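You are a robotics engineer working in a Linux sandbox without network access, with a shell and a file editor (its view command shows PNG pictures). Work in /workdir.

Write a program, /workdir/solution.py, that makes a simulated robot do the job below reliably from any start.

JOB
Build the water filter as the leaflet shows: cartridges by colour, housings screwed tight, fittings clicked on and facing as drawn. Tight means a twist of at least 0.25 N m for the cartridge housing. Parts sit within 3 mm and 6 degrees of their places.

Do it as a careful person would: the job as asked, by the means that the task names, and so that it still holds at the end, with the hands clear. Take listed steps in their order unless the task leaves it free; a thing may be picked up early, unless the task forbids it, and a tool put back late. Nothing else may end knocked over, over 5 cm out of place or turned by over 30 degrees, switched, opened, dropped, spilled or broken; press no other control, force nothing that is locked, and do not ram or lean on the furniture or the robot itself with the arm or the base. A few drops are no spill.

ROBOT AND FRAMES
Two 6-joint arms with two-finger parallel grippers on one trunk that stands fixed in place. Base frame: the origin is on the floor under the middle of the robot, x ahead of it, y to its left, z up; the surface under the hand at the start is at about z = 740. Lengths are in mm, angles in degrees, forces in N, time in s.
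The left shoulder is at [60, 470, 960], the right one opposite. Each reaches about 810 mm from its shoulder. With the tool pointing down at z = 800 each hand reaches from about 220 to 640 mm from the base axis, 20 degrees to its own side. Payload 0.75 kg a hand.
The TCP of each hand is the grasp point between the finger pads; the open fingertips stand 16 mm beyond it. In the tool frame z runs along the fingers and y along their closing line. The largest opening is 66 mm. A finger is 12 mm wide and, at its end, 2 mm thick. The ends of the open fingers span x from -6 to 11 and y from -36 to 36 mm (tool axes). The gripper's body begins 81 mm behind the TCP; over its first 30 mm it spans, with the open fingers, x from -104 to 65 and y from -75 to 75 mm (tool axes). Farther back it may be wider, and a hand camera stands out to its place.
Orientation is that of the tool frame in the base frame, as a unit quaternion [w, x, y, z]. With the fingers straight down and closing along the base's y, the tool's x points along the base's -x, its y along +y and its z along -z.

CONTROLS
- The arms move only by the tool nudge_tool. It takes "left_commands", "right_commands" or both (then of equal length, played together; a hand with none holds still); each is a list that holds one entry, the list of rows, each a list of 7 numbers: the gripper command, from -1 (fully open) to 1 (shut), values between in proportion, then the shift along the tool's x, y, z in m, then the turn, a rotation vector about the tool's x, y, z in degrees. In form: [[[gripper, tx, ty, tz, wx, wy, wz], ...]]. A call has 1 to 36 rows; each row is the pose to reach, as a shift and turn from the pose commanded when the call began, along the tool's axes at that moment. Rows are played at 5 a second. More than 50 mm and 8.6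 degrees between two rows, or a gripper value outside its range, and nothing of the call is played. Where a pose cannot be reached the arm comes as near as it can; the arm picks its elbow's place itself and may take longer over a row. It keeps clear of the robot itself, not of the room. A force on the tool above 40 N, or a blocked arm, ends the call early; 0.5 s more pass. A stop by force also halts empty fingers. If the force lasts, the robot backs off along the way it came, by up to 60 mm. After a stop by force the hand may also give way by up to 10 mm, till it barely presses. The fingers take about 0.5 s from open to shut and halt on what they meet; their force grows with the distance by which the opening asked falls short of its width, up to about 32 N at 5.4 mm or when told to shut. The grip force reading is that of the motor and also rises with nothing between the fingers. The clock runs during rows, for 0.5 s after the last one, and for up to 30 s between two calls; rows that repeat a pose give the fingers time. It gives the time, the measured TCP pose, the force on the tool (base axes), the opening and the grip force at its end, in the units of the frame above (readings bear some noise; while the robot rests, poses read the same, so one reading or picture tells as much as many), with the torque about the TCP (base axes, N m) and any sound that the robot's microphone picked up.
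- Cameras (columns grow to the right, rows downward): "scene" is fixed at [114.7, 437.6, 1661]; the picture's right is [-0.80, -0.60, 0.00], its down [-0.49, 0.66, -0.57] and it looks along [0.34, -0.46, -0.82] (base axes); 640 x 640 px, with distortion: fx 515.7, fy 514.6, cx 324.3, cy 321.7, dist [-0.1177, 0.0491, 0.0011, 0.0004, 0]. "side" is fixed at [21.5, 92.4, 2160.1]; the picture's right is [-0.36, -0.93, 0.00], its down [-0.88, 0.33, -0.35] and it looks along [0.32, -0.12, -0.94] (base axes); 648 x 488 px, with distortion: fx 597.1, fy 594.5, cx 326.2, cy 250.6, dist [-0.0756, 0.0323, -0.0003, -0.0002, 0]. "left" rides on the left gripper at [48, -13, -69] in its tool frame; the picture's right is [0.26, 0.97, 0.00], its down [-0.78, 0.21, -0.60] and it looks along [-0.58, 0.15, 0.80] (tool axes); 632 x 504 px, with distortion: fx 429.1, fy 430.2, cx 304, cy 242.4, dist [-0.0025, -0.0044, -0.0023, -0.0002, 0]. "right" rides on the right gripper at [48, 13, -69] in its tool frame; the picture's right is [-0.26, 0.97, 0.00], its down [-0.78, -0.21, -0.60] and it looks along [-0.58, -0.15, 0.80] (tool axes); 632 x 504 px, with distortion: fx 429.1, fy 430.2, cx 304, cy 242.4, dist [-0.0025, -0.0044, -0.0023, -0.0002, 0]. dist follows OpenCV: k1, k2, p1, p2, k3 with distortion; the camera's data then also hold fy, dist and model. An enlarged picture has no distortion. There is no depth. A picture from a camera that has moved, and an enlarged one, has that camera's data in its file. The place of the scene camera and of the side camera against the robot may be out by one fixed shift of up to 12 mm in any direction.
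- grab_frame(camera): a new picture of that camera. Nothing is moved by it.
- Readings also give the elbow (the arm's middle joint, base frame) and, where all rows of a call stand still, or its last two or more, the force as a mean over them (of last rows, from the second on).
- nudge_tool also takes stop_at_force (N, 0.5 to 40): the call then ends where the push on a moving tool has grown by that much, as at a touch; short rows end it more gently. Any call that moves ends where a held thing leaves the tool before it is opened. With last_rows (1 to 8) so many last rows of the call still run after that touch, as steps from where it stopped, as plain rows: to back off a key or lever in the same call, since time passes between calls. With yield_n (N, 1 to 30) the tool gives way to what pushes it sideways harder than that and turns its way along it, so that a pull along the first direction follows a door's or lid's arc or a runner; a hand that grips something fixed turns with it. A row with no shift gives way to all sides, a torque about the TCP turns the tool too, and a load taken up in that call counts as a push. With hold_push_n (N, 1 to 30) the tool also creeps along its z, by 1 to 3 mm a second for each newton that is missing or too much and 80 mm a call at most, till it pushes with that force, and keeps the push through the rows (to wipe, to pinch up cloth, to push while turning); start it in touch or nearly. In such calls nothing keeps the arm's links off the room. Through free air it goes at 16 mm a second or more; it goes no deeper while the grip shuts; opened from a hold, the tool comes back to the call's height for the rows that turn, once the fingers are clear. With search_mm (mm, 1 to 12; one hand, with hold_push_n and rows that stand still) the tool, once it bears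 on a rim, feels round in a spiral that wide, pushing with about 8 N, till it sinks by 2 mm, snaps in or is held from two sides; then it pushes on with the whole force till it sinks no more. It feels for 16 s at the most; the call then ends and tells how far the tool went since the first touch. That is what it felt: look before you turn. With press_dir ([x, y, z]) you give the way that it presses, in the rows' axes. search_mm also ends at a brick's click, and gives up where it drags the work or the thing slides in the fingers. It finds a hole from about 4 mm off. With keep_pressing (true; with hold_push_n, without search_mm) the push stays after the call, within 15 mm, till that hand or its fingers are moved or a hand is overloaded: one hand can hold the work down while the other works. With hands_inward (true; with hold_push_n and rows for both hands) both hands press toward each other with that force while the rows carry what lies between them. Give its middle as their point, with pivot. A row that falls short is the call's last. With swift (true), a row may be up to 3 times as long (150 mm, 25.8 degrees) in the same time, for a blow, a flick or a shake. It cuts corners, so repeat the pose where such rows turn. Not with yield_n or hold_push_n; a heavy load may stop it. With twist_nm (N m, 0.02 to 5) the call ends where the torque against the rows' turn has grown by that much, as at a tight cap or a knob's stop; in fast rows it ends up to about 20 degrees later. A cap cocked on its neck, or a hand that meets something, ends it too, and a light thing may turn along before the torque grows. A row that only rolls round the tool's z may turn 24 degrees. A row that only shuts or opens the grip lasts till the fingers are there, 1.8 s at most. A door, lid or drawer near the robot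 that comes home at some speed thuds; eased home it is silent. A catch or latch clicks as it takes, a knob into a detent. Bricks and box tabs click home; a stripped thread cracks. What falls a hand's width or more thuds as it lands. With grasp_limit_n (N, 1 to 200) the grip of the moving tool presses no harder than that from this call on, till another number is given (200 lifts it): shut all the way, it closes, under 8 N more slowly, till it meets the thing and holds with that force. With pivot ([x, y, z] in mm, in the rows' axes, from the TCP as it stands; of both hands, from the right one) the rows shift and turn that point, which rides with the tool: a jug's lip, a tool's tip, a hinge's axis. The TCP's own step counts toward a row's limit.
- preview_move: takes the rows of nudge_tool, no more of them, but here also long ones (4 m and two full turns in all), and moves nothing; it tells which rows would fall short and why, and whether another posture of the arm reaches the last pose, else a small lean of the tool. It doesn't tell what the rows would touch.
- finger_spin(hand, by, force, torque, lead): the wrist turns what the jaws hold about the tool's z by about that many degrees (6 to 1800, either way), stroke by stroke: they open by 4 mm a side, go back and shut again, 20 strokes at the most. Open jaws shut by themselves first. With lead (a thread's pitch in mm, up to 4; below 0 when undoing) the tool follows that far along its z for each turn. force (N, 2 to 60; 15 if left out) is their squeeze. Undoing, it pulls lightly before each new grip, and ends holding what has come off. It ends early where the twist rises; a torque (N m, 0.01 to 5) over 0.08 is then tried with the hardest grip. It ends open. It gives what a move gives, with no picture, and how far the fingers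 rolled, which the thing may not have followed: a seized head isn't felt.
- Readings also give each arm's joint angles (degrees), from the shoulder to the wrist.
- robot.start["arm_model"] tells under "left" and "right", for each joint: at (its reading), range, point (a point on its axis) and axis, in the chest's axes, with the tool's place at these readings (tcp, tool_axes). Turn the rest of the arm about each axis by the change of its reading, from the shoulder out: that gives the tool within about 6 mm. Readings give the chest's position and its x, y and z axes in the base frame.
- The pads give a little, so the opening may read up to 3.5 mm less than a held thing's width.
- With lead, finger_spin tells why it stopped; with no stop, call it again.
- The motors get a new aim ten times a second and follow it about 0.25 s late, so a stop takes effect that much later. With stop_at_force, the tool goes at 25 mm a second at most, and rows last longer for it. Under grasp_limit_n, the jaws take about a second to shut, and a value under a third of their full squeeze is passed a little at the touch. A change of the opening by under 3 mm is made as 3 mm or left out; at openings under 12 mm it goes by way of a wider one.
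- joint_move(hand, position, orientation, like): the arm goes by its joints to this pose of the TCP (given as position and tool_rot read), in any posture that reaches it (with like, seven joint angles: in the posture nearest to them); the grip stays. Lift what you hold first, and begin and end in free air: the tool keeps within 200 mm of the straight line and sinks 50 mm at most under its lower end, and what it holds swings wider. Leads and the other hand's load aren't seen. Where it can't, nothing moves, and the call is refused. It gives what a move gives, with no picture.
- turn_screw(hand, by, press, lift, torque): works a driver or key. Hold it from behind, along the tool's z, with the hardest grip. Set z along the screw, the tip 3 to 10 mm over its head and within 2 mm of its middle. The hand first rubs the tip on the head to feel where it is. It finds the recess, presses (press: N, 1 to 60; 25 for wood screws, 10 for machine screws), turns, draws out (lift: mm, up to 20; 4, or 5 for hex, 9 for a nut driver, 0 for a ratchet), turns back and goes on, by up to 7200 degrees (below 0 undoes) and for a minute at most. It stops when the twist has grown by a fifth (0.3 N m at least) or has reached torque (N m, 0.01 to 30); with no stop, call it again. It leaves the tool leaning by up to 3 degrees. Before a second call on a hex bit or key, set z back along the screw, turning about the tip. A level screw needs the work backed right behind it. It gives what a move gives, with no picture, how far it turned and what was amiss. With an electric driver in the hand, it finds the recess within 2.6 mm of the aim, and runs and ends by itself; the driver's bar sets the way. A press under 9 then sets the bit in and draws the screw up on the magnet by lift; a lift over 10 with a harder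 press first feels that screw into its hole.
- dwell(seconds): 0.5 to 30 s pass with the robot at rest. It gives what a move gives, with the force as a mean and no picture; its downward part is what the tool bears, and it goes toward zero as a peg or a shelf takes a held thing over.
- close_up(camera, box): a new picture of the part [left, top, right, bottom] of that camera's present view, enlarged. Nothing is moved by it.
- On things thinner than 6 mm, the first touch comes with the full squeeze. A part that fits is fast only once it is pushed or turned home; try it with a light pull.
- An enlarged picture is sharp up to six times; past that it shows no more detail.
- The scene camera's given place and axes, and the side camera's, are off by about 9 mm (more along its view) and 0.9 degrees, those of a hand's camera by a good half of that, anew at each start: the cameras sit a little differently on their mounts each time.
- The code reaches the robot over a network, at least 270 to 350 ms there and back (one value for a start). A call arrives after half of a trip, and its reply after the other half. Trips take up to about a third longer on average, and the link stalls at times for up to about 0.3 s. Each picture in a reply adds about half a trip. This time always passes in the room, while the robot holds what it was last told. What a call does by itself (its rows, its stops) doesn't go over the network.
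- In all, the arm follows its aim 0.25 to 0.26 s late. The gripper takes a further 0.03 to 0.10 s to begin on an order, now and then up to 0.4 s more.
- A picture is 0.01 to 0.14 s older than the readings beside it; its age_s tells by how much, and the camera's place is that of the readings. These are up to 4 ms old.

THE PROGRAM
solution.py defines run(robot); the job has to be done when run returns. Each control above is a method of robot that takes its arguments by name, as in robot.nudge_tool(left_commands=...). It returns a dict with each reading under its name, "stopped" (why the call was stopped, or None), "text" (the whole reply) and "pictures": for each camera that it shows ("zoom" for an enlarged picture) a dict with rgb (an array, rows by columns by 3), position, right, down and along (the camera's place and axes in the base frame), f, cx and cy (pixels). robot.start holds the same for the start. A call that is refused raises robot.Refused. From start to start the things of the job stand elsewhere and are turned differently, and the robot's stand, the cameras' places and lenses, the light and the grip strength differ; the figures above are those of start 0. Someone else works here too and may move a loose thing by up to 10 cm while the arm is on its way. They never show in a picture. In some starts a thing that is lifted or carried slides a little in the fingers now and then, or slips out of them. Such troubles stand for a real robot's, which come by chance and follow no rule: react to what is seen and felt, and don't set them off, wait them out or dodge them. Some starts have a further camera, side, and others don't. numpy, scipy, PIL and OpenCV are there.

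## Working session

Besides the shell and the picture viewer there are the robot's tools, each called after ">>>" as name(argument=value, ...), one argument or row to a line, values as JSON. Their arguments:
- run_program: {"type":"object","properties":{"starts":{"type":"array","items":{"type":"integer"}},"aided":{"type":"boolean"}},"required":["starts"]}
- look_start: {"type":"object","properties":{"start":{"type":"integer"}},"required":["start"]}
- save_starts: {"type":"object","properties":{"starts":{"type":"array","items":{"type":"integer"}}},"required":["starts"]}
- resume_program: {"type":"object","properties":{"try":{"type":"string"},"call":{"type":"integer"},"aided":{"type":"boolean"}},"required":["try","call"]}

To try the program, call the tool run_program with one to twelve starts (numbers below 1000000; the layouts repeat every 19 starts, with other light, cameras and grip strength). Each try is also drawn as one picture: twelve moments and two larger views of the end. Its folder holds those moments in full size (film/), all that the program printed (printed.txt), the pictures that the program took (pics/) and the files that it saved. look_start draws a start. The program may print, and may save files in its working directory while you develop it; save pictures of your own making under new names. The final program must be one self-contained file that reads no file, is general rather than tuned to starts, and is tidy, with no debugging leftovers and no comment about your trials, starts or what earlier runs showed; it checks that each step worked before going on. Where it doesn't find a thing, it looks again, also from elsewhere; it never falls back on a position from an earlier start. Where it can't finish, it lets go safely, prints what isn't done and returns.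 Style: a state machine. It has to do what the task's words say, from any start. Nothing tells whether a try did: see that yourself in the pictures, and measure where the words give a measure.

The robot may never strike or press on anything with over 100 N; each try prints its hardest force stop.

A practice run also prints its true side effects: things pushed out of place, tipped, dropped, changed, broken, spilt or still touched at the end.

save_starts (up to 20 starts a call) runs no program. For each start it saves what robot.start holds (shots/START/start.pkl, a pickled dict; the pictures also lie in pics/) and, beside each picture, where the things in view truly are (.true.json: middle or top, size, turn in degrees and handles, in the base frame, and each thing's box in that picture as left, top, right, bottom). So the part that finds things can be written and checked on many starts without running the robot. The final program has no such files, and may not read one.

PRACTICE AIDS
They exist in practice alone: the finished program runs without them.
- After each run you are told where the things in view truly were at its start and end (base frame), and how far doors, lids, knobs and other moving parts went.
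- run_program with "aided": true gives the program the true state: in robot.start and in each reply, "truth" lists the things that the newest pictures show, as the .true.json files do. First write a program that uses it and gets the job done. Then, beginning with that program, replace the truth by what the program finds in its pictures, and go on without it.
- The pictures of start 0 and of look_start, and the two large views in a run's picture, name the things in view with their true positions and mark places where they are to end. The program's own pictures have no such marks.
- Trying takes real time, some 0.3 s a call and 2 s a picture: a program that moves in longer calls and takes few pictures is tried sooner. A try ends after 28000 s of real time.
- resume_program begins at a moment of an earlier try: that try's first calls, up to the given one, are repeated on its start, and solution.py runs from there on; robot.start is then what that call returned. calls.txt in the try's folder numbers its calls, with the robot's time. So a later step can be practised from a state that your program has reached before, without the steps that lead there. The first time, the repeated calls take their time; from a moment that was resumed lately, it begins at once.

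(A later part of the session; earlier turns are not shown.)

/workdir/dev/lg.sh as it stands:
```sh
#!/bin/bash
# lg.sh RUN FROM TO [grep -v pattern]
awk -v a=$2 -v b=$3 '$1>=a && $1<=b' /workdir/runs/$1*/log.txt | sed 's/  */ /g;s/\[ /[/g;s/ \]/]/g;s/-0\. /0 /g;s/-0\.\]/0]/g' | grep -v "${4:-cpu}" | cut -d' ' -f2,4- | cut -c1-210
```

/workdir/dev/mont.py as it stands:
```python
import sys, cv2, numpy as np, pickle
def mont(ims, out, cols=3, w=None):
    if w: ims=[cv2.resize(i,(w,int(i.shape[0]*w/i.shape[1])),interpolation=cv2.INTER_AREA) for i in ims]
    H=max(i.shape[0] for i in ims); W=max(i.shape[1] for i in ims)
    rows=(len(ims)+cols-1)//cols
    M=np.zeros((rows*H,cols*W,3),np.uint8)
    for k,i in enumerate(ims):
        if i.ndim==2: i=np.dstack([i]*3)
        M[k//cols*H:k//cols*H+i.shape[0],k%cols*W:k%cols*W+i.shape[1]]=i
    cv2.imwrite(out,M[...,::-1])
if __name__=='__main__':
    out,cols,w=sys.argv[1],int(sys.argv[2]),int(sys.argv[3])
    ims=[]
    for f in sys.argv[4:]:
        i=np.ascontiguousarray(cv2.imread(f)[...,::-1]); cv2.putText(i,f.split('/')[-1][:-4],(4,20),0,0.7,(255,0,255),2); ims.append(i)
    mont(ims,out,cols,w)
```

```bash
cd /workdir && cat src/j_skills.py
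```

```text
# ---------------------------------------------------------------- skills

PARK = np.array([0, -50, 125, 0, 90, 0.0])
SURVEY = np.array([[19, 21, 72, -46, 95, -109], [7, 24, 59, -23, 102, -57], [-2, 4, 84, -11, 113, -24],
                   [-14, 9, 81, 27, 89, 102], [11, 17, 74, 27, 57, 95], [19, -11, 113, 45, 53, 82],
                   [42, 20, 66, 24, 99, 53], [20, 6, 88, 27, 103, 10]], float)
HELD = np.array([1.5] * 3 + [2.0] * 3)
SWAYING = np.array([1.0] * 3 + [0.25] * 3)
SLIPPED = np.array([0.2] * 3 + [0.1] * 3)
SEATED = np.array([0.3] * 3 + [0.5, 0.5, 0.1])
FIXED = np.array([0.4, 0.4, 1, 8, 8, 4])
PECKS = np.vstack([np.zeros((4, 3)), round_z(0, 120, 240, 60, 180, 300) * 1.5])
PRESSING = (about(2, np.arange(0, 360, 15))[:, None] @ about(1, np.arange(120, 241, 10))).reshape(-1, 3, 3)
SQUEEZE = {"seal": 10.0}
PUSHES = {"plug": (5,), "faucet": (12, 17, 21) + (24,) * 9, **dict.fromkeys(("gauge", "elbow", "cap"), (12, 17, 21, 25))}
TIGHT = 0.38


def ascent(hand, q, level):
    """Joint readings on the way straight up to a level, the wrist kept as it is."""
    path = [q]
    while (rise := level - forward(hand, path[-1])[2, 3]) > 3 and len(path) < 20:
        J = jacobian(hand, path[-1])[:3, :3]
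        step = np.linalg.solve(J.T @ J + 0.01 * np.eye(3), J[2] * min(rise, 25))
        path.append(np.r_[np.clip(path[-1][:3] + step, *JOINT_RANGE[:3].T), q[3:]])
    return path


def rarity(slide):
    """How much better a fit has to be before such a slide in the fingers is believed; most go downward."""
    return 0.08 + 0.013 * norm(slide * [1, 1, 1 if slide[2] > 0 else 0.4, 1, 1, 1])


def tips_at(point):
    """Tool poses for pressing whose lowest edges are level with a point, on either side of it."""
    lowest = TIP - X * np.clip(PRESSING[:, 2, :1] * 20, -4.5, 4.5)
    return pose(point - np.einsum("nij,nj->ni", PRESSING, lowest), PRESSING)


class Worker:
    """What the robot does with one arm at a time, while the other is parked."""

    def __init__(self, robot):
        self.rig, self.world = Rig(robot), World()
        self.arms = list(self.rig.arms.values())
        self.load = self.hold = self.gripped = self.span = None
        self.scene_known = False

    # Getting about

    def use(self, arm):
        if arm is not self.arm:
            self.travel(PARK)
            self.arm = arm

    def travel(self, goal):
        """Goes to joint readings: up, across at the lowest level that is clear, and down."""
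        arm, hand = self.arm, self.arm.hand
        if joint_margin(goal) < -4:
            raise Mishap("a pose is out of reach")
        cloud = hand_cloud(hand, round(arm.width))[0]
        if self.load:
            cloud = np.vstack([cloud, apply(inverse(self.hold), self.load.shape.cloud)])
        terrain, routes = Terrain(self.world), []
        for level in np.arange(TABLE + 40, TABLE + 400, 25):
            up, down = ascent(hand, arm.q, level), ascent(hand, goal, level)
            across = np.linspace(up[-1], down[-1], int(stride(hand, up[-1], down[-1], 15)) + 2)
            gap = min(terrain.gap(apply(arm.tool_at(across), cloud), 3).min(), forearm_gap(hand, across, terrain).min())
            routes.append((gap - 0.01 * level, up[1:] + down[::-1]))
            if gap > 25:
                break
        arm.follow(max(routes, key=lambda route: route[0])[1])

    def look_from(self, postures):
        views = []
        for q in postures:
            self.travel(q)
            views.append(self.arm.look())
        return views

    def look_round(self, point, count):
        """Pictures of a place from as different sides as the arm can get to."""
        arm, terrain = self.arm, Terrain(self.world)
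        q = viewpoints(arm, point, [250, 320], [10, 25, 40, 52])
        tools = arm.tool_at(q)
        q = q[(tools[:, 2, 3] > TABLE + 165) & (tools[:, 0, 3] < 600) & (q[:, 2] < 138) & (q[:, 4] > 20)
              & (abs(q[:, 3]) < 100) & (abs(q[:, 5]) < 130)]
        q = q[terrain.gap(apply(arm.tool_at(q), arm.shape.cloud[::5]), 3).min(1, initial=99) > 25]
        chosen, tour = [], [arm.q]
        for _ in range(min(count, len(q))):
            apart = np.min([norm((q - other) * [2, 2, 1.5, 1, 1, 0.6]) for other in chosen or tour], 0)
            chosen.append(q[apart.argmax() if chosen else apart.argmin()])
        while chosen:
            tour.append(chosen.pop(np.argmin([abs(other - tour[-1]).max() for other in chosen])))
        return self.look_from(tour[1:])

    # Looking closely

    def view_load(self):
        """A picture of the load. The faucet's thin, mirroring tube is better seen from afar, unless the arm hides it."""
        if self.load.kind == "faucet" and self.scene_known:
            view = self.rig.overlook(apply(self.load_pose, Z * 50), 120)
            outline = Outline(view, self.load.shape, self.load_pose, self.world.others())
            if len(outline) > 0.3 * outline.whole:
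                return view
        return self.arm.look()

    def observe(self, thing, expected):
        """The pose of a loose thing that should rest before the hand's camera. How a fitting on a pin is
        turned is known better than this one view could tell."""
        views, others, kind = [self.arm.look()], self.world.others(thing), thing.kind
        if kind in FACING and expected[2, 2] > 0.9 and (thing.travel or kind == "faucet"):
            fit = fit_pose(views, thing.shape, expected, np.r_[PINNED[:5], 3], others, pivot=Z * 7)
        elif (fit := judge(views, kind, expected, others)).quality < 0.7:
            near = judge(views, kind, expected, others, 25, range(-30, 31, 6))
            fit = rocked(views, kind, near if near.quality > fit.quality + 0.08 else fit, others)
            floor = np.r_[apply(expected, thing.shape.centre)[:2], thing.shape.bottom(expected)]
            rival = best(judge(views, kind, shifted(rest, floor), others, 25, range(0, 360, 10)) for rest in RESTS[kind])
            if rival.quality > fit.quality + 0.18:
                fit = Fit(None)
        thing.pose = fit.pose if fit.quality > 0.45 else None
        if thing.pose is None:
            raise Mishap(f"the {kind} is not where it was")
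        return fit.pose

    def observe_on_pin(self, thing, host, local):
        """Finds from several sides how a fitting stands on a pin of its host."""
        world = self.world
        views = self.look_round(thing.centre, 4)
        (world.locate_base if host is world.base else world.locate_stand)(views)
        fit = Fit(None) if host.pose is None else facing(views, thing.shape, host.pose @ local, world.others(thing))
        thing.pose = fit.pose if fit.quality > 0.55 else None
        if thing.pose is None:
            raise Mishap(f"the {thing.kind} is not on its pin")

    def regard_load(self, view):
        """Finds how the load sits in the fingers: as it was gripped, unless it has clearly slid or turned."""
        kind, shape, tool, others = self.load.kind, self.load.shape, self.arm.tool, self.world.others()
        grip, anchor = apply(self.gripped, TIP / 2), tool @ inverse(self.gripped)
        fit = fit_pose([view], shape, self.load_pose, SWAYING if view.far else HELD, others, anchor=anchor, pivot=grip)
        if view.far:
            starts = [moved(anchor, np.r_[view.pose[:3, :2] @ shift, turn], apply(anchor, grip))
                      for shift in ((0, 0), (3, 0), (-3, 0), (0, 3), (0, -3)) for turn in (0 * Z, *np.eye(3) * 6, *np.eye(3) * -6)]
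            fit = max([fit, *(fit_pose([view], shape, T, SWAYING, others, anchor=anchor, pivot=grip) for T in starts)],
                      key=lambda fit: fit.quality - 0.012 * norm(difference(anchor, fit.pose, grip)))
        if fit.quality < (0.8 if kind in FACING else 0.7) and fit.seen > 0.2:
            starts = [shifted(self.load_pose, -Z * drop) for drop in (8, 13, 18)]
            if not view.far and (kind != "faucet" or fit.quality < 0.4):
                starts += [tool @ moved(np.eye(4), np.array([x, 0, z, 0, turn, 0.0]), TIP / 2) @ inverse(self.hold)
                           for x, z, turn in product((-5, 0, 5), (-4, 0, 4), (-15, 0, 15))]
                starts += [self.load_pose @ pose(R=about(2, turn)) for turn in (-10, -5, 5, 10) if kind in FACING]
            slid = max((fit_pose([view], shape, T, SLIPPED, others, pivot=grip) for T in starts),
                       key=lambda other: other.quality - rarity(difference(fit.pose, other.pose, grip)))
            if slid.quality > max(fit.quality + rarity(difference(fit.pose, slid.pose, grip)), 0.6 if kind == "faucet" else 0.45):
                fit, self.gripped = slid, inverse(slid.pose) @ tool
        if fit.quality > 0.4:
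            self.hold = inverse(fit.pose) @ tool
        elif fit.seen > 0.4:
            raise Mishap(f"the {kind} is not seen in the fingers")
        if norm(difference(anchor, self.load_pose, grip)[:3]) > 11 and self.arm.width < self.span - 1:
            raise Mishap(f"the {kind} is slipping from the fingers")

    def regard_host(self, view, host):
        """The pose, as this view has it, of the base or of the faucet's stand."""
        others = self.world.others(host) + ([(self.load.shape, self.load_pose)] if self.load else [])
        fit = fit_pose([view], host.shape, host.pose, FIXED, others, reach=5)
        if fit.quality < 0.55 and fit.seen < 0.15:
            return host.pose
        if fit.quality < 0.55:
            starts = search([view], host.shape, host.pose, 25, range(-6, 7, 2), others)
            pushed = best(fit_pose([view], host.shape, T, FIXED / 4, others) for _, T in starts)
            fit = pushed if pushed.quality > fit.quality + 0.15 else fit
        if fit.quality < 0.35:
            host.pose = None if host.kind == "stand" else host.pose
            raise Mishap(f"the {host.kind} is not where it was")
        shift = norm(apply(fit.pose, host.shape.cloud) - apply(host.pose, host.shape.cloud)).max()
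        if host is self.world.base and shift > 2.5:
            self.world.move_base(fit.pose)
        elif host.kind == "stand" and shift > 4:
            host.pose = levelled(fit.pose, TABLE)
        return fit.pose

    def inspect(self, views, thing, wanted, released):
        """The fit of a part that has been let go, and whether it sits as wanted."""
        others = self.world.others(thing)
        fit = fit_pose(views, thing.shape, wanted, SEATED, others)
        if fit.quality < 0.75:
            askew = [moved(wanted, np.r_[0, 0, 7, tilt * 15], wanted[:3, 3]) for tilt in round_z(*range(0, 360, 45))]
            other = best(fit_pose(views, thing.shape, T, SLIPPED / 4, others) for T in (released, *askew))
            fit = other if other.quality > fit.quality + 0.15 else fit
        miss = difference(wanted, fit.pose)[:3]
        if thing.kind == "housing":
            miss[2] -= np.clip(miss[2], 0, 6)
        return fit, fit.quality > 0.45 and norm(miss) < 2.4 and angle(wanted[:3, 2], fit.pose[:3, 2]) < 5

    def line_up(self, host, local):
        """Looks at the load and at its host; returns the pose that the load is to get."""
        view = self.view_load()
        self.regard_load(view)
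        return self.regard_host(view, host) @ local

    # Handling

    @property
    def load_pose(self):
        return self.arm.tool @ inverse(self.hold)

    def height_over(self, target):
        return self.load_pose[2, 3] - target[2, 3]

    def bring(self, target, shift, within=(1.5, 2)):
        self.arm.settle(shifted(target, shift) @ self.hold, inverse(self.hold)[:3, 3], within)

    def lower(self, target, height, force=0.0):
        self.arm.glide(shifted(target, Z * height) @ self.hold, free=False, push=-Z * force)

    def grip(self, thing, transfer):
        """Takes hold of a thing, unless it rests so differently that the move has to be planned anew."""
        self.use(transfer.arm)
        arm = self.arm
        arm.jaws(transfer.opening)
        self.travel(arm.joints(transfer.source @ transfer.hold @ pose(-Z * BACK)))
        source = self.observe(thing, transfer.source)
        change = difference(transfer.source, source, thing.shape.centre)
        if norm(change[:3]) > 7 or norm(change[3:]) > 9:
            return False
        tool = source @ transfer.hold
        arm.settle(tool @ pose(-Z * BACK / 2), within=(2.5, 4), way=tool[:3, 2])
        arm.settle(tool, within=(1.6, 1.2), way=tool[:3, 2])
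        arm.jaws(0, SQUEEZE.get(thing.kind, 200.0), 6)
        if not -4.5 < arm.width - transfer.width < 3:
            self.let_go(transfer.opening)
            raise Mishap(f"the fingers missed the {thing.kind}")
        offset = inverse(transfer.hold) @ inverse(source) @ arm.tool
        self.hold = self.gripped = transfer.hold @ pose(-Y * offset[1, 3]) @ offset
        self.load, self.span, thing.pose = thing, arm.width, None
        return True

    def lift(self):
        """Draws the load straight off what it rests on."""
        arm, source = self.arm, self.load_pose
        if self.load.travel and source[2, 2] > 0.99:
            arm.glide(levelled(source, source[2, 3] + 2) @ self.hold, free=False)
        arm.glide(shifted(arm.tool, Z * (self.load.travel + 25)))
        self.load.travel = 0.0
        self.regard_load(self.view_load())

    def let_go(self, opening):
        arm = self.arm
        if self.load:
            self.load.pose, self.load = self.load_pose, None
        arm.jaws(opening, rows=4)
        arm.glide(arm.tool @ pose(-Z * BACK))

    def back_off(self):
        """Lets go of whatever is between the fingers; a load that hangs in the air is lowered first."""
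        arm = self.arm
        if self.load:
            drop = Terrain(self.world).gap(apply(self.load_pose, self.load.shape.cloud), 0).min()
            arm.glide(shifted(arm.tool, -Z * max(drop - 3, 0)), free=False)
        if self.load or arm.tool[2, 3] < TABLE + 160:
            lost = self.load
            self.let_go(min(arm.width + 12, OPEN))
            if lost:
                lost.pose = None

    def carry(self, transfer):
        """Brings the load over its place; returns the pose chosen there."""
        terrain = Terrain(self.world, transfer.places.host)
        places = Places([transfer.poses], transfer.places.travel)
        holds = np.array([self.hold, transfer.hold])
        actual, planned = places.costs(self.arm, holds, np.full(2, transfer.opening), terrain)[0].T
        tools = transfer.poses @ self.hold
        cost = np.minimum(actual, planned + 2 + posture_cost(self.arm, tools)
                          + posture_cost(self.arm, shifted(tools, Z * (places.travel + 25))))
        if cost.min() == np.inf:
            raise Mishap(f"the {self.load.kind} sits badly in the fingers")
        target = transfer.poses[cost.argmin()]
        self.travel(self.arm.joints(shifted(target, Z * (places.travel + 25)) @ self.hold))
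        return target

    def set_down(self, target):
        """Lowers the load onto the table; by touch, if it is not clear how it sits in the fingers."""
        try:
            self.regard_load(self.view_load())
            self.bring(target, Z * 6, (3, 3))
            self.lower(target, -3)
        except Mishap:
            self.arm.relax()
            self.sink(target)
        self.arm.relax()

    def sink(self, target):
        """Lowers the load bit by bit till it rests on something; returns its height over the target."""
        height = self.height_over(target)
        while height > -2 and self.height_over(target) < height + 3.2:
            height = max(height - 5.5, -2)
            self.lower(target, height)
        return self.height_over(target)

    def insert(self, host, local, travel, entry):
        """Lowers the load onto or into its host; it is clear of it at travel, and fits closely below entry."""
        target = self.line_up(host, local)
        for height in sorted({travel, entry}, reverse=True):
            self.bring(target, Z * (height + 6))
            target = self.line_up(host, local)
        rests = []
        for count, peck in enumerate(PECKS):
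            self.bring(target, peck + Z * (entry + 3.5), (1.8, 1.8))
            if self.sink(shifted(target, peck)) > entry - 3 and count % 3 == 2:
                self.arm.seek()
                if self.height_over(target) < entry - 3:
                    self.sink(target)
            error = np.clip(np.median(rests or [0]) - entry, 0, 2.5)
            rests.append(self.height_over(target))
            if rests[-1] - error < min(0.55 * entry, entry if count > 1 or self.load.kind in CLICKING else 4):
                return target
            if self.load.kind == "faucet":
                felt = shifted(self.load_pose, Z * np.clip(entry + 0.5 - self.height_over(target), -3, 3))
                self.hold = inverse(felt) @ self.arm.tool
            self.arm.glide(shifted(target, Z * (entry + 7)) @ self.hold)
            self.gripped = self.hold
            target = self.line_up(host, local)
        raise Mishap(f"the {self.load.kind} does not go on")

    def push_home(self, target, forces):
        """Pushes with one force after the other till the load clicks; the fingers may slide down on it."""
        target = pose(np.r_[self.load_pose[:2, 3], target[2, 3]], target[:3, :3])
        for force in forces:
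            if not self.rig.clicked:
                self.lower(target, min(self.height_over(target) - 1, -3), force)

    def poise_seal(self, local):
        """Holds the seal level over its boss, the inner fingertip just clear of the boss's top."""
        base = self.world.base
        self.bring(self.line_up(base, local), Z * 16)
        target = self.line_up(base, local)
        lowest = fingers_shape(6).bottom(target @ self.hold)
        self.arm.settle(shifted(target, Z * (TABLE + DECK + 15.6 - lowest)) @ self.hold, inverse(self.hold)[:3, 3],
                        (0.8, 1.8), tries=8)

    def hover(self, thing, tools, opening, cost):
        """Takes a hand to just over the best of these poses for pressing on a part; returns that pose."""
        base, terrain = self.world.base, Terrain(self.world, thing)
        cost = np.array([cost + tool_cost(arm, tools, opening, 28, terrain) + 0.5 * (arm is not self.arm) for arm in self.arms])
        if cost.min() == np.inf:
            raise Mishap(f"no arm can press the {thing.kind}")
        hand, index = np.unravel_index(cost.argmin(), cost.shape)
        self.use(self.arms[hand])
        arm, local = self.arm, inverse(base.pose) @ tools[index]
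        arm.jaws(opening)
        self.travel(arm.joints(shifted(tools[index], Z * 28)))
        arm.settle(shifted(tools[index], Z * 14), within=(3, 4))
        tool = self.regard_host(arm.look(), base) @ local
        arm.settle(shifted(tool, Z * 4), within=(0.9, 3), tries=6)
        return tool

    def centre_seal(self, seal, local):
        """Pushes the low side of a seal that is perched on its boss against that, with one of the open fingers."""
        middle = apply(self.world.base.pose, local[:3, 3])
        offset = (seal.pose[:3, 3] - middle) * [1, 1, 0]
        out = unit(offset)
        tool = self.hover(seal, tips_at(middle + offset - 2 * out + Z * 2.5), OPEN, 8 - 8 * (PRESSING[:, :, 1] @ out) ** 2)
        self.arm.settle(tool, within=(1.5, 1.2))
        self.arm.settle(shifted(tool, -offset - 4.5 * out), within=(1.2, 1.5), way=-out, tries=2)
        self.arm.glide(shifted(self.arm.tool, 3 * out), free=False)
        self.arm.glide(self.arm.tool @ pose(-Z * BACK))

    def press_seal(self, seal, local, force):
        """Comes down with a finger on each side of the boss, one over the high side of a seal that has
        wedged on it, and presses the seal onto the deck."""
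        R, high = PRESSING, unit(seal.pose[:3, 2] * [-1, -1, 0])
        along = R[:, :, 1] @ high
        middle = apply(self.world.base.pose, local[:3, 3]) + 5 * high - 6.7 * along[:, None] * R[:, :, 1]
        tool = self.hover(seal, pose(middle + Z * 22 - R @ TIP, R), 48, 4 * (1 - along ** 2))
        self.arm.glide(shifted(tool, -Z * 16), free=False)
        self.arm.glide(shifted(self.arm.tool, -Z * 3), free=False, push=-Z * force)
        self.arm.glide(self.arm.tool @ pose(-Z * BACK))

    def press_top(self, thing, local):
        """Presses on the top of a fitting with the shut fingers, harder and harder, till it clicks."""
        top = apply(self.world.base.pose @ local, Z * (thing.shape.cloud[:, 2].max() + 1))
        tool = self.hover(thing, tips_at(top), 0, 0)
        self.arm.glide(shifted(tool, -Z * 2), free=False)
        for force in PUSHES[thing.kind]:
            if not self.rig.clicked:
                self.arm.glide(shifted(self.arm.tool, -Z * 2), free=False, push=-Z * force)
        self.arm.relax()
        self.arm.glide(shifted(self.arm.tool, Z * 25))

    def best_stroke(self, housing):
        """The arm and the tool poses of a long and easy clockwise stroke on a housing's cap."""
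        holds = grasps("housing")[0] @ pose(X * TIP[0])
        holds = holds[(holds[:, 2, 3] > 90) & (holds[:, 2, 2] < -0.6)]
        poses = equivalents("housing", housing.pose)[::-1]
        terrain, options = Terrain(self.world, housing), []
        for arm, count in product(self.arms, (19, 13, 10, 7, 5)):
            windows = (np.arange(len(poses))[:, None] + np.arange(count)) % len(poses)
            cost = Places([poses]).costs(arm, holds, np.full(len(holds), OPEN), terrain)[0][windows].max(1)
            q = arm.joints(poses[:, None] @ holds)[windows]
            cost[~(abs(np.diff(q, axis=1)).max((1, 3)) < 25)] = np.inf
            start, hold = np.unravel_index(cost.argmin(), cost.shape)
            options.append((cost.min() + 25 / count + 0.5 * (arm is not self.arm), arm, poses[windows[start]] @ holds[hold]))
        cost, arm, tools = min(options, key=lambda option: option[0])
        if cost == np.inf:
            raise Mishap("no arm can turn the housing")
        return arm, inverse(housing.pose) @ tools

    def screw(self, housing):
        """Turns a housing stroke by stroke; tells whether it has come tight."""
        arm, stroke = self.best_stroke(housing)
        self.use(arm)
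        arm.jaws(OPEN)
        self.travel(arm.joints(housing.pose @ stroke[0] @ pose(-Z * BACK)))
        place = shifted(self.regard_host(arm.look(), self.world.base) @ housing.seat.local, Z * 3)
        arm.settle(place @ stroke[0] @ pose(-Z * BACK / 2), within=(1.5, 3))
        twists, tight = [], False
        for turned_so_far in range(0, 1200, 10 * len(stroke) - 10):
            arm.settle(place @ stroke[0], within=(1.2, 2))
            arm.jaws(0, rows=5)
            if abs(arm.width - 55) > 4:
                raise Mishap("the fingers missed the housing")
            place = self.centred(place)
            tools = place @ stroke
            done, tight = self.turn(tools, 3 if turned_so_far < 450 else 1, twists)
            arm.relax()
            place = self.centred(place)
            arm.jaws(OPEN)
            if tight:
                break
            arm.follow(arm.joints(place @ stroke[done::-1]))
        arm.glide(arm.tool @ pose(-Z * BACK))
        return tight

    def centred(self, place):
        """A place moved to midway between the shut fingers."""
        tool = self.arm.tool
        across = unit(tool[:3, 1] * [1, 1, 0])
        return shifted(place, across * np.clip((tool[:3, 3] - place[:3, 3]) @ across, -3, 3))

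    def turn(self, tools, pace, twists):
        """One stroke, so many poses at a time, under a light push. The twist is measured against that
        of the free thread; returns the last pose reached and whether the twist was that of a tight one."""
        path = [moved(a, difference(a, b) * share, a[:3, 3]) for a, b in zip(tools, tools[1:]) for share in (0.5, 1)]
        for first in range(0, len(path), 2 * pace):
            self.arm.follow(self.arm.joints(np.array(path[first:first + 2 * pace])), push=-Z * 3)
            twists.append(self.arm.torque[2])
            over = np.array(twists[-3:]) - min(np.median(twists), 0.2)
            if over[-1] > TIGHT or (len(over) == 3 and over.min() > 0.75 * TIGHT):
                return first // 2, True
        return len(tools) - 1, False
```

```bash
cd /workdir && cat src/k_job.py
```

```text
# ---------------------------------------------------------------- the job

class Seat:
    """Where a kind of thing belongs on the base. It is let go so far above that; from there, it is clear
    of its host at travel and fits it closely below entry."""

    def __init__(self, step, kind, place, height, travel, above=0.0, entry=None):
        self.step, self.kind, self.travel, self.above = step, kind, travel, above
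        self.entry = travel if entry is None else entry
        self.local = pose([*place, height])
        self.thing = None

    def pose(self, base):
        return base @ self.local

    def goal(self, base):
        return Places([equivalents(self.kind, shifted(self.pose(base), Z * self.above))], self.travel)


def leaflet(base):
    """The seats in the order of the leaflet's steps; within a step, the farthest first."""
    stations = [(x, 0) for x in STATIONS.values()]
    seats = [*(Seat(2, "seal", place, DECK, 0, 19) for place in stations),
             *(Seat(3, name, (x, 0), DECK + 14.6, 16.2) for name, x in STATIONS.items()),
             *(Seat(4, "plug", place, DECK + 89.6, 9.8) for place in stations),
             *(Seat(5, "housing", place, DECK + 4.5, 101, 4, 6.1) for place in stations),
             Seat(6, "strainer", INLET, DECK + 1.5, 13.3),
             Seat(7, "gauge", GAUGE_PIN, DECK, 15.8), Seat(7, "elbow", INLET, DECK, 23.4),
             Seat(8, "collar", CAP_PIN, DECK, 23.8), Seat(8, "collar", TAP_PIN, DECK, 23.8),
             Seat(9, "cap", CAP_PIN, DECK + 9, 14.8), Seat(9, "faucet", TAP_PIN, DECK + 9, 14.8)]
    return sorted(seats, key=lambda seat: (seat.step, -norm(seat.pose(base)[:3, 3] - list(SHOULDER.values())).min()))


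TALL = {*STATIONS, "plug", "housing", "gauge", "faucet"}
LOOKOUTS = ((330, 130), (330, 430), (580, 500), (620, 200))
PATIENCE = 10


class Job:
    """The state machine: each state is a method that returns the next one."""

    def __init__(self, robot):
        self.worker = Worker(robot)
        self.world = self.worker.world
        self.seats = []
        self.seat = self.goal = self.thing = self.transfer = self.target = None
        self.last_place, self.sought = None, set()
        self.mishaps = self.searches = self.presses = self.moves_made = 0

    def run(self):
        state = self.survey
        while state:
            try:
                state = state()
            except (Mishap, ValueError) as mishap:
                print(f"Setback: {mishap}.")
                self.mishaps += 1
                state = self.recover if self.mishaps < PATIENCE + 3 else None
        self.report()

    def report(self):
        undone = [f"step {seat.step}: {seat.kind}" for seat in self.seats if not seat.thing]
        if not self.seats:
            print("Not done: the base was not found, so nothing is built.")
        else:
            print("Not done: " + ", ".join(undone) + "." if undone else "The water filter is built.")

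    # Finding things

    def survey(self):
        """Finds the base, learns the errors of the arms from it, and finds all other things."""
        worker, world = self.worker, self.world
        for arm in worker.arms:
            arm.follow([PARK])
        views = []
        for arm in worker.arms:
            worker.use(arm)
            views += worker.look_from(SURVEY)
        world.base.pose = spot_base(views)
        if world.base.pose is None:
            raise Mishap("the base is not seen")
        for arm in worker.arms[::-1]:
            worker.use(arm)
            place = world.base.pose[:3, 3]
            views += worker.look_round(place + unit(SHOULDER[arm.hand] - place) * [50, 50, 0] + Z * DECK, 8)
        base, _ = calibrate(worker.rig.arms, views, world.base.pose)
        world.move_base(base)
        world.find(views)
        worker.travel(PARK)
        worker.scene_known = calibrate_scene(worker.rig, world.base.pose, world.others(world.base))
        self.seats = leaflet(world.base.pose)
        return self.choose

    def search(self):
        """Looks for what is missing round the place of the last work; the next time, over the whole table."""
        worker, world = self.worker, self.world
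        self.searches += 1 if self.last_place is not None else 2
        views = worker.look_round(self.last_place, 4) if self.last_place is not None else []
        if self.searches > 1:
            for arm in sorted(worker.arms, key=lambda arm: arm is not worker.arm):
                worker.use(arm)
                for x, y in LOOKOUTS:
                    views += worker.look_round(np.array([x, y * np.sign(SHOULDER[arm.hand][1]), TABLE]), 3)
                views += worker.look_from(SURVEY if self.searches > 2 else [])
        world.review(views)
        for thing in world.missing() & set(world.of(self.seat.kind)):
            place = self.seat.pose(world.base.pose)
            fit, _ = worker.inspect(views, thing, place, place)
            if fit.quality > 0.65 and fit.seen > 0.2:
                self.thing, thing.pose, thing.travel = thing, fit.pose, self.seat.travel
                return self.check
        world.find(views, True, 0.48 if self.searches > 1 else 0.62)
        self.sought &= world.missing()
        if self.searches > 1:
            self.sought = world.missing()
            if any(thing.kind == self.seat.kind for thing in self.sought):
                raise Mishap(f"the {self.seat.kind} is not found")
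        return self.choose

    def locate(self):
        """Looks at the base again after something that may have pushed it."""
        self.world.locate_base(self.worker.look_round(self.world.base.centre, 2))
        return self.choose

    # Choosing the next move

    @property
    def waiting(self):
        return [seat for seat in self.seats if not seat.thing]

    def choose(self):
        """Takes the next seat of the leaflet and plans the next move for it."""
        world, self.worker.rig.clicked = self.world, False
        self.moves_made += 1
        if not self.waiting or self.mishaps >= PATIENCE or self.moves_made > 4 * PATIENCE:
            return self.finish
        self.seat = self.waiting[0]
        self.goal = self.seat.goal(world.base.pose)
        for thing in world.of("housing"):
            if thing.seat is self.seat:
                self.thing = thing
                return self.tighten
        things = [thing for thing in world.of(self.seat.kind) if not thing.seat]
        if self.sought & set(things) and (options := self.uncoverings()):
            self.sought, self.searches = set(), 0
            return self.begin(options)
        if world.missing() - (self.sought - set(things)):
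            return self.search
        begun = [thing for thing in things if self.off_seat(thing) < 35]
        if begun and self.pressable(begun[0]):
            self.thing = begun[0]
            return self.press
        things = begun or things
        bare = [thing for thing in things if not world.covers(thing)]
        options = self.rescues() or self.moves(bare) or self.clearings(things) or self.moves(things)
        if not options and begun and self.seat.kind == "seal":
            self.thing, self.presses = begun[0], 1
            return self.press
        if not options:
            things[0].pose = None
            raise Mishap(f"there is no way to move the {self.seat.kind}")
        return self.begin(options)

    def off_seat(self, thing):
        return norm(thing.pose[:2, 3] - self.seat.pose(self.world.base.pose)[:2, 3])

    def pressable(self, thing):
        """Whether this is a seal that has caught on its boss, and may yet be pressed down round it."""
        return thing.kind == "seal" and thing.pose is not None and self.off_seat(thing) < 11.5 and self.presses < 5

    def begin(self, options):
        self.thing, self.transfer = min(options, key=lambda option: option[1].cost)
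        return self.pick

    def moves(self, things):
        plans = [(thing, plan(self.worker.arms, self.world, thing, self.goal, Terrain(self.world, thing))) for thing in things]
        return [(thing, transfer) for thing, transfer in plans if transfer]

    def put_aside(self, thing, away_from=None):
        """The move, if any, that brings a thing to where it can wait for its turn."""
        world, base, waiting = self.world, self.world.base.pose, self.waiting
        turn = [seat.kind for seat in waiting].index(thing.kind)
        ahead = Terrain(world, thing, more=[(SHAPES[seat.kind], seat.pose(base)) for seat in waiting[:turn]])
        transfer = plan(self.worker.arms, world, thing, waiting[turn].goal(base), Terrain(world, thing), ahead, away_from)
        return [(thing, transfer)] if transfer else []

    def rescues(self):
        """The move of a thing behind the base that the next part would shut off."""
        world, seat = self.world, self.seat
        if seat.kind in TALL:
            terrains = [Terrain(world, *world.loose(), more=more)
                        for more in ((), [(SHAPES[seat.kind], seat.pose(world.base.pose))])]
            for thing in world.loose():
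                if thing.centre[0] > world.base.pose[0, 3] and any(later.kind == thing.kind for later in self.waiting[1:]):
                    now, then = (pick_cost(self.worker.arms, thing, terrain).min() for terrain in terrains)
                    if then > now + 1.5 and (options := self.put_aside((world.covers(thing) or [thing])[0])):
                        return options
        return []

    def uncoverings(self):
        """The move of the lying faucet, under which a thing that is not found may be."""
        faucet = self.world.of("faucet")[0]
        return self.put_aside(faucet, faucet.centre) if faucet in self.world.loose() and faucet.pose[2, 2] < 0.9 else []

    def clearings(self, things):
        """The move of a loose thing that is in the way of those wanted."""
        world = self.world
        for thing in things:
            near = sorted(world.loose(thing), key=lambda other: norm(other.centre - thing.centre))[:3]
            for other in world.covers(thing) or near:
                if plan(self.worker.arms, world, thing, self.goal, Terrain(world, thing, other)):
                    if options := self.put_aside(other, thing.centre):
                        return options
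        return []

    # Moving a thing

    @property
    def clicked(self):
        return self.worker.rig.clicked and self.seat and self.thing.kind == self.seat.kind in CLICKING

    def on_its_pin(self, T, turn=30):
        """Whether a fitting at this pose only needs the push, after a turn of so much at the most."""
        miss = difference(self.seat.pose(self.world.base.pose), T)
        return self.thing.kind == self.seat.kind in FACING and norm(miss[:3]) < 7 and norm(miss[3:5]) < 20 and abs(miss[5]) < turn

    def pick(self):
        worker = self.worker
        self.last_place, self.target = self.thing.centre, None
        if not worker.grip(self.thing, self.transfer):
            return self.choose
        if self.transfer.places is self.goal and self.on_its_pin(worker.load_pose) and self.presses < 3:
            return self.push
        worker.lift()
        return self.carry

    def carry(self):
        self.target = self.worker.carry(self.transfer)
        self.last_place = self.target[:3, 3]
        return self.mount if self.transfer.places is self.goal else self.set_down

    def set_down(self):
        worker, places = self.worker, self.transfer.places
        if places.host:
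            worker.insert(places.host, inverse(places.host.pose) @ self.target, places.travel, places.travel)
            worker.arm.relax()
        else:
            worker.set_down(self.target)
        worker.let_go(self.transfer.opening)
        self.thing.travel = places.travel
        if places.host:
            worker.observe_on_pin(self.thing, places.host, ON_STAND)
        else:
            worker.observe(self.thing, self.thing.shape.lowered(self.target, TABLE))
        return self.choose

    def mount(self):
        """Puts a part in its place. A fitting that has to face one way is not pushed home yet."""
        worker, seat, base = self.worker, self.seat, self.world.base
        local = inverse(base.pose) @ self.target
        self.presses = 0
        if seat.kind == "seal":
            worker.poise_seal(local)
            return self.release
        target = worker.insert(base, local, seat.travel, seat.entry)
        if seat.kind not in FACING:
            worker.push_home(target, PUSHES.get(seat.kind, ()))
        return self.release

    def push(self):
        """Turns a fitting on its pin till it faces as drawn, and pushes it home."""
        worker, seat, base = self.worker, self.seat, self.world.base
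        self.presses += 1
        self.target = seat.pose(base.pose)
        for _ in range(4):
            target = worker.line_up(base, seat.local)
            if norm(difference(target, worker.load_pose)[3:]) < 1.2:
                break
            worker.lower(target, worker.height_over(target))
        worker.push_home(target, PUSHES[seat.kind])
        return self.release

    def release(self):
        if self.seat.kind != "seal":
            self.worker.arm.relax()
        self.worker.let_go(self.transfer.opening)
        if self.clicked:
            return self.accept
        if self.seat.kind != "housing":
            return self.check
        self.thing.seat, self.thing.pose = self.seat, self.seat.pose(self.world.base.pose)
        return self.tighten

    def tighten(self):
        if not self.worker.screw(self.thing):
            self.thing.seat, self.thing.pose, self.thing.travel = None, None, self.seat.travel
            raise Mishap("the housing does not get tight")
        return self.accept

    def press(self):
        """Presses a part home that has been let go in its place."""
        self.presses += 1
        if self.thing.kind != "seal":
            self.worker.press_top(self.thing, self.seat.local)
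        elif self.off_seat(self.thing) > 1.7 and (self.presses % 2 or self.off_seat(self.thing) > 3.5):
            self.worker.centre_seal(self.thing, self.seat.local)
        else:
            self.worker.press_seal(self.thing, self.seat.local, 7 + 3 * self.presses)
        return self.accept if self.clicked else self.check

    def check(self):
        """Looks whether the part sits in its place; in doubt, from other sides too."""
        worker, world, thing, seat = self.worker, self.world, self.thing, self.seat
        thing.travel = seat.travel
        if thing.kind in FACING:
            worker.observe_on_pin(thing, world.base, seat.local)
            if self.on_its_pin(thing.pose, 2.5) and thing.kind != "faucet" and self.presses < 3:
                return self.press
            if self.presses or not self.on_its_pin(thing.pose):
                raise Mishap(f"the {thing.kind} has not clicked on")
            return self.choose
        released, thing.pose = thing.pose, seat.pose(world.base.pose)
        view = worker.arm.look()
        fit, sits = worker.inspect([view], thing, seat.pose(worker.regard_host(view, world.base)), released)
        if not sits and (fit.quality < 0.85 or thing.kind != "seal"):
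            views = worker.look_round(thing.centre, 3)
            world.locate_base(views)
            fit, sits = worker.inspect(views, thing, seat.pose(world.base.pose), released)
        if sits and thing.kind == "housing":
            thing.seat = seat
            return self.tighten
        if sits and thing.kind not in CLICKING:
            return self.accept
        thing.pose = fit.pose if fit.quality > 0.45 else None
        if sits and self.presses < 4 or self.pressable(thing):
            return self.press
        raise Mishap(f"the {thing.kind} does not sit right")

    def accept(self):
        self.thing.seat, self.seat.thing = self.seat, self.thing
        self.thing.pose = self.seat.pose(self.world.base.pose)
        self.mishaps = self.searches = self.presses = self.moves_made = 0
        return self.locate if self.seat.kind in CLICKING | {"housing"} else self.choose

    # Ending a move that went wrong, and the job

    def recover(self):
        """Frees the hand; a load that it still has is put down on the table."""
        worker, transfer = self.worker, self.transfer
        worker.arm.relax()
        if worker.load and worker.arm.width < 0.6 * transfer.width:
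            self.last_place, worker.load = np.r_[worker.load_pose[:2, 3], TABLE], None
        if worker.load and self.clicked:
            return self.release
        if worker.load and self.mishaps <= PATIENCE:
            if self.target is not None:
                rise = transfer.places.travel + 25 - worker.height_over(self.target)
                worker.arm.glide(shifted(worker.arm.tool, Z * np.clip(rise, 0, 125)))
            self.target = None
            if option := refuge(worker.arm, self.world, worker.load, worker.hold, transfer.width, transfer.opening):
                self.transfer = option
                return self.carry
        worker.back_off()
        if self.clicked and not self.seat.thing:
            return self.accept
        return self.locate if self.seats else self.survey if self.mishaps < 3 else self.finish

    def finish(self):
        self.worker.travel(PARK)


def run(robot):
    Job(robot).run()
```

```bash
cd /workdir && cat src/i_planner.py; ls runs/050_start60/*.jpg | grep -i "audit"; ls runs/050_start60 | grep -v "^p0\|^c0\|^find"
```

```text
# ---------------------------------------------------------------- planning

BACK = 45.0
BULGES = np.array([[-104, 0, -120], [68, 0, -85], [0, 76, -85], [0, -76, -85]])


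# Where a thing may be gripped: point, closing lines, width, depth on the pads, cost.
SITES = {
    **{name: [((0, 0, 73), [Y], 36, 6, 0), ((0, 0, 46), [Y], 36, 6, 0.6)] for name in STATIONS},
    "housing": [((0, 0, 100), [Y], 55, 6, 0), ((0, 0, 58), [Y], 50.5, 6, 0.3), ((0, 0, 58), [Y], 50.5, 12, 0.9),
                ((0, 0, 8), [Y], 55.4, 8, 0.7)],
    "seal": [((0, 24.8, 2.3), [Y], 6, 10.5, 0), ((0, 24.8, 2.3), [Y], 6, 13.5, 1.5)],
    "plug": [((0, 0, 15.5), [Y], 22.8, 12.5, 0), ((0, 0, 17), [Y], 22.8, 13, 0.5)],
    "strainer": [((0, 0, 18), [Y], 19.6, 12.5, 0), ((0, 0, 19.5), [Y], 19.6, 13, 0.5)],
    "cap": [((0, 0, 14), [Y], 29, 9, 0), ((0, 0, 19), [Y], 29, 13, 0.8)],
    "collar": [((0, 0, 5.5), [Y], 35.6, 12.5, 0), ((0, 0, 7), [Y], 35.6, 13, 0.5)],
    "gauge": [((0, 0, 45), [X], 42, 10.5, 0), ((0, 0, 47), [Y], 16.2, 8, 0), ((0, 0, 12), round_z(), 26, 11, 0.6),
              ((0, 0, 45), round_y(-50, -35, -18, 18, 35, 50), 42, 11.5, 0.5)],
    "elbow": [((0, 0, 29), round_z(75, 90, 105), 31, 8, 0), ((-8, 0, 33.8), [X], 47.3, 12.5, 0.8),
              ((0, 0, 13), round_z(), 31, 10, 0.4), ((0, 0, 22), [Z], 44, 10, 0.8)],
    "faucet": [((0, 0, 40), round_z(), 10.8, 11.5, 0), ((0, 0, 52), round_z(), 10.8, 11.5, 0.5),
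               ((0, 0, 80), round_z(), 10.8, 12, 0.9), ((0, 0, 17), round_z(), 32, 9, 0),
               ((33, 0, 124.8), [Z], 10.8, 12.5, 3)],
}
STOPOVER_RESTS = {"housing": [0, 1], "gauge": [0, 1], "elbow": [0, 1, 2], "faucet": [1, 2], "strainer": [0, 1],
                  **{name: [0, 1] for name in STATIONS}}


@lru_cache(None)
def hand_cloud(hand, opening):
    """Points on a hand, and for each the margin that it has to keep."""
    solids = hand_shape(hand, opening).solids
    points = np.vstack([solid.surface(7.0 if index < 2 else 18.0) for index, solid in enumerate(solids)])
    points = points[(points[:, 2] > -25) | (np.arange(len(points)) % 3 == 0) | (points[:, 2] < -74)]
    points = np.random.default_rng(0).permutation(points).astype(np.float32)
    return points, (points[:, 2] < -25).astype(int)


@lru_cache(None)
def grasps(kind):
    """Tool poses in the frame of a thing that the open hand can enter, with width, opening and cost."""
    found = []
    for point, lines, width, depth, cost in SITES[kind]:
        opening = min(round(width) + (8 if kind == "seal" else 12), OPEN)
        points = hand_shape("left", opening).cloud
        points = np.vstack([points[points[:, 2] > -130] - Z * back for back in (0, 12, 25)])
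        shut = fingers_shape(round(width) + 4).cloud
        margin = np.where((shut[:, 2] < -12) & (kind == "elbow"), 3.5, 0.5)
        for line, slant, flip in product(lines, range(-180, 180, 5 if kind in ROUND else 10), (0, 180)):
            R = align(Y, line) @ about(1, 180 + slant) @ about(2, flip)
            T = pose(point - R @ [TIP[0], 0, depth], R)
            if (SHAPES[kind].distance(apply(T, shut)) > margin).all() and SHAPES[kind].distance(apply(T, points)).min() > 2.5:
                found.append((T, width, opening, cost))
    return tuple(map(np.array, zip(*found)))


def clearance_cost(hand, tools, opening, terrain):
    """The cost of the hand's nearness to things at these poses; infinite where it would touch."""
    points, margins = hand_cloud(hand, opening)
    cost = np.zeros(len(tools))
    for part in (slice(0, 40), slice(40, None)):
        for index in np.array_split(np.flatnonzero(cost < np.inf), len(tools) // 2000 + 1):
            at = apply(tools[index].astype(np.float32), points[part])
            for wider, (least, price) in enumerate((((-2.6, 3), np.inf), ((0.5, 7), 1.2), ((1.5, 14), 0.4))):
                near = (terrain.gap(at, margins[part] + wider) < np.take(least, margins[part])).any(1)
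                cost[index[near]] = np.maximum(cost[index[near]], price)
                index, at = index[~near], at[~near]
    return cost


def forearm_gap(hand, q, terrain):
    """How far the forearm stays above the things."""
    _, elbow, wrist, _ = chain(hand, q)
    return terrain.gap(np.linspace(wrist, elbow, 10)[1:7], 3).min(0) - 40


def posture_cost(arm, tools):
    """The cost of the arm's posture at these poses; infinite where it has none."""
    q = arm.joints(tools)
    lean = angle(tools[..., :3, 2], -Z)
    gaze = angle(tools[..., :3, :3] @ arm.mount[:3, 2], -Z)
    cost = ((lean / 50) ** 2 + (np.maximum(gaze - 60, 0) / 35) ** 2 + (tools[..., 2, 1] / 0.45) ** 2
            + (np.maximum(62 - q[..., 2], 0) / 20) ** 2
            + (np.maximum(28 - q[..., 4], 0) / 12) ** 2 + (np.maximum(12 - joint_margin(q), 0) / 8) ** 2)
    cramped = norm(apply(tools, BULGES) - SHOULDER[arm.hand]).min(-1) < 115
    return np.where((joint_margin(q) > 1.5) & (lean < 95) & ~cramped, cost, np.inf)


def tool_cost(arm, tools, opening, lift, terrain):
    """The cost of working at these poses, coming along the tool and leaving upward or the other way round."""
    cost = posture_cost(arm, tools)
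    index = np.flatnonzero(cost < np.inf)
    behind = tools[index] @ pose(-Z * BACK)
    reached = np.minimum(joint_margin(arm.joints(behind)), joint_margin(arm.joints(shifted(tools[index], Z * lift))))
    cost[index[(reached < 0.5) | (forearm_gap(arm.hand, arm.joints(tools[index]), terrain) < 0)]] = np.inf
    for back in (0, BACK):
        index = np.flatnonzero(cost < np.inf)
        cost[index] += clearance_cost(arm.hand, tools[index] @ pose(-Z * back), opening, terrain)
    return cost


class Places:
    """Places for a thing, each with the poses that are as good as one another there."""

    def __init__(self, poses, travel=0.0, host=None, cost=0.0):
        self.poses, self.travel, self.host, self.cost = np.array(poses), travel, host, cost

    def costs(self, arm, holds, openings, terrain):
        """The cost of each place, pose and hold."""
        cost = np.full((*self.poses.shape[:2], len(holds)), np.inf)
        tilts = (self.poses[0, :, None] @ holds)[..., 2, :3]
        level = ((abs(tilts[..., 1]) < 0.66) & (tilts[..., 2] < 0.1)).any(0)
        for opening in set(openings[level]):
            index = np.flatnonzero(level & (openings == opening))
            tools = self.poses[:, :, None] @ holds[index]
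            cost[..., index] = tool_cost(arm, tools.reshape(-1, 4, 4), opening, self.travel + 25,
                                         terrain).reshape(tools.shape[:3])
        return cost


def equivalents(kind, T, step=10):
    """The poses that look like T: a round thing may be turned about its axis."""
    if kind not in ROUND:
        return T[None]
    if abs(T[2, 2]) > 0.9:
        return T @ pose(R=about(2, np.arange(0, 360, step)))
    across = unit(np.cross(Z, T[:3, 2]))
    return pose(T[:3, 3], np.c_[np.cross(across, T[:3, 2]), across, T[:3, 2]] @ about(2, np.arange(-40, 41, 10)))


def stopovers(world, thing, terrain, away_from=None):
    """Places on the table, or on the stand, where a thing can wait."""
    kind, turns = thing.kind, pose(R=about(2, np.arange(0, 360, 30)))
    room = np.minimum(terrain.room[::2, ::2], world.inland - 25)
    room[(PLACES[..., 0] < 280) | (np.min([norm(PLACES - at[:2]) for at in SHOULDER.values()], 0) > 620)] = 0
    if away_from is not None:
        room[norm(PLACES - away_from[:2]) < 190] = 0
    spots = []
    while room.max() > 25 and len(spots) < 70:
        spots.append(PLACES[np.unravel_index(room.argmax(), room.shape)])
        room[norm(PLACES - spots[-1]) < 35 + 0.1 * abs(spots[-1][1])] = 0
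    spots = pose(np.c_[np.reshape(spots, (-1, 2)), np.full(len(spots), TABLE)])
    found = []
    for index in STOPOVER_RESTS.get(kind, [0]):
        poses = shifted(spots[:, None] @ turns @ RESTS[kind][index], Z * 3 * (kind == "seal"))
        points = apply(poses, thing.shape.cloud[::3])
        free = (terrain.room[cells(points, 2)] > 12).all(-1) & (world.inland[cells(points)] > 30).all(-1)
        if kind in ROUND and index == 0:
            poses = [equivalents(kind, T, 20) for T in poses[free.all(1), 0]]
        else:
            poses = poses[free][:, None]
        if len(poses):
            found.append(Places(poses, cost=0.5 * (index > 0)))
    stand = world.of("stand")[0]
    if kind == "faucet" and stand.pose is not None:
        found.append(Places((levelled(stand.pose, TABLE) @ ON_STAND @ turns)[:, None], STAND_PIN, stand, 1.5))
    return found


class Transfer:
    """One move of a thing: the arm, the hold, the pose it is taken at, and where it goes."""

    def __init__(self, arm, hold, width, opening, source, places, poses, cost):
        self.arm, self.hold, self.width, self.opening = arm, hold, width, opening
        self.source, self.places, self.poses, self.cost = source, places, poses, cost


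def refuge(arm, world, thing, hold, width, opening):
    """The transfer that puts a held thing down where that is easiest, or None."""
    terrain, options = Terrain(world), []
    for places in stopovers(world, thing, terrain):
        for rise in (0, 8):
            cost = Places(shifted(places.poses, Z * rise), places.travel).costs(arm, hold[None], np.array([opening]), terrain)
            cost = cost.min((1, 2)) + places.cost + rise
            options.append((cost.min(), places, shifted(places.poses[cost.argmin()], Z * rise)))
    cost, places, poses = min(options, key=lambda option: option[0], default=(np.inf, None, None))
    return Transfer(arm, hold, width, opening, None, places, poses, cost) if cost < np.inf else None


def pick_cost(arms, thing, terrain):
    """The cost of taking a thing with each of its equivalent poses, each arm and each hold. A housing is
    heavy enough to swing down in fingers that hold it by one end."""
    holds, _, openings, _ = grasps(thing.kind)
    source = Places([equivalents(thing.kind, thing.pose)], thing.travel)
    lever = norm(apply(thing.pose @ holds, TIP / 2)[:, :2] - thing.centre[:2]) * (thing.kind == "housing")
    return np.stack([source.costs(arm, holds, openings, terrain)[0] for arm in arms], 1) + (lever / 27) ** 2


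def plan(arms, world, thing, goal, terrain, ahead=None, away_from=None):
    """The first transfer of the cheapest chain that brings a thing to the goal, or None. Given the
    terrain that lies ahead, the thing is only brought to where it can wait for that time."""
    holds, widths, openings, own = grasps(thing.kind)

    def step(places):
        costs = [places.costs(arm, holds, openings, ahead or terrain).min(1) for arm in arms]
        return np.stack(costs, 1) + places.cost + own

    first = pick_cost(arms, thing, terrain)
    if first.min() == np.inf:
        return None
    stops, onward = [goal], step(goal)
    if ahead or (first.min(0) + onward).min() > 4.5:
        stops += stopovers(world, thing, ahead or terrain, away_from)
        steps = np.concatenate([onward, *map(step, stops[1:])])
        rest = np.r_[0, np.full(len(steps) - 1, np.inf)]
        for _ in range(3):
            rest = np.minimum(rest, 3 + (steps + (steps + rest[:, None, None]).min(0)).min((1, 2)))
        rest[0] = np.inf if ahead else 0
        onward = steps + rest[:, None, None]
    total = first.min(0) + onward
    if total.min() == np.inf:
        return None
    place, hand, hold = np.unravel_index(total.argmin(), total.shape)
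    places, poses = [(places, poses) for places in stops for poses in places.poses][place]
    source = equivalents(thing.kind, thing.pose)[first[:, hand, hold].argmin()]
    return Transfer(arms[hand], holds[hold], widths[hold], openings[hold], source, places, poses, total.min())
runs/050_start60/audit.jpg
audit.jpg
calls.txt
film
film.png
fr.pkl
log.txt
looks.pkl
pics
printed.txt
solution.py
```

```bash
cd /workdir && cd runs/050_start60 && python3 ../../dev/mont.py ../../v/a.png 4 400 p0873look_faucet.jpg p0877look_faucet.jpg p0893pin_faucet.jpg p0897obs_faucet.jpg p0904look_faucet.jpg p0906look_faucet.jpg p0929pin_faucet.jpg p0932obs_faucet.jpg p0936look_faucet.jpg audit.jpg; cd ../..; dev/lg.sh 050_start60 860 905 "cpu\|jaws" | head -50
```

```text
862 host base q0.92 s0.39 n1 [0. 0 -0.4 0. 0.1 -0.1]
862 check collar True q0.77 s0.74 [0.1 0.4 0.1 -0.2 -0.1 0.]
862 TRANSFER faucet right from [395. -236. 752.] tilt 96 at 16 lean 46 w 32.0 -> STAND [510. -295. 750.] tilt 0 lean 50 cost 10.7
865 observe faucet q0.67 s0.67 n11 [0.1 -0.6 4.8 9.3 4. -0.3]
865 TRANSFER faucet right from [396. -237. 756.] tilt 95 at 16 lean 45 w 32.0 -> STAND [510. -295. 750.] tilt 0 lean 50 cost 10.7
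868 observe faucet q0.70 s0.68 n11 [1.5 0.8 -0.3 -1.3 2.9 -1.]
873 load faucet q0.54/0.58 s0.64 [0.1 -0.4 0.1 -0.9 -2. 0.2] w 31.1
875 load faucet q0.71/0.75 s0.93 [0.1 1. -1.1 -0.8 0.1 -1.1] w 31.1
875 host stand q0.81 s0.78 n1 [-0.2 -1.1 0.7 -0.2 0.1 0.]
875 rel [0.5 2.2 36.9 -0.5 0 -1.1]
876 bring [0. 0. 20.3] miss [0.6 -0.5 -0.3 0. -0.2 0.1] n 1
877 load faucet q0.68/0.73 s0.92 [-0.6 -0.6 0. -1.9 0.5 0.1] w 31.1
877 host stand q0.79 s0.62 n1 [-0.1 -1.1 0.7 0 0.1 0.]
877 rel [0. -1.1 20. -2. 0.3 0.2]
878 bring [0. 0. 17.8] miss [1. -0.6 0.3 -0.1 -0.1 -0.3] n 1
879 lower 12.6 F0.0 [0.9 -0.6 14.5 -0.1 0 -0.2] F [-6.4 0. 4.5] w 31.1
880 lower 7.1 F0.0 [0.3 -0.6 7.3 -0.1 0 0] F [-5.2 0. 2.] w 31.1
881 lower 1.6 F0.0 [-0.1 -0.7 1.7 -0.1 0.1 0] F [-4.6 -0.7 2.9] w 31.1
882 lower -2.0 F0.0 [1.3 0. 1.2 0. -0.1 -0.1] F [-8.4 -2.7 6.9] w 31.1
893 PIN faucet q0.77 s3.94 [0.5 -0.6 3.4 -7.9 2.4 170.9]
893 TRANSFER faucet right from [478. -288. 816.] tilt 6 at 40 lean 33 w 10.8 -> SEAT [574. -100. 779.] tilt 0 lean 30 cost 2.0
897 observe faucet q0.72 s0.83 n0 [0.5 -0.2 -0.1 0. -0.2 -0.1]
904 load faucet q0.67/0.67 s0.52 [0 -0.7 -0.1 -0.6 -0.3 0.1] w 9.6
```

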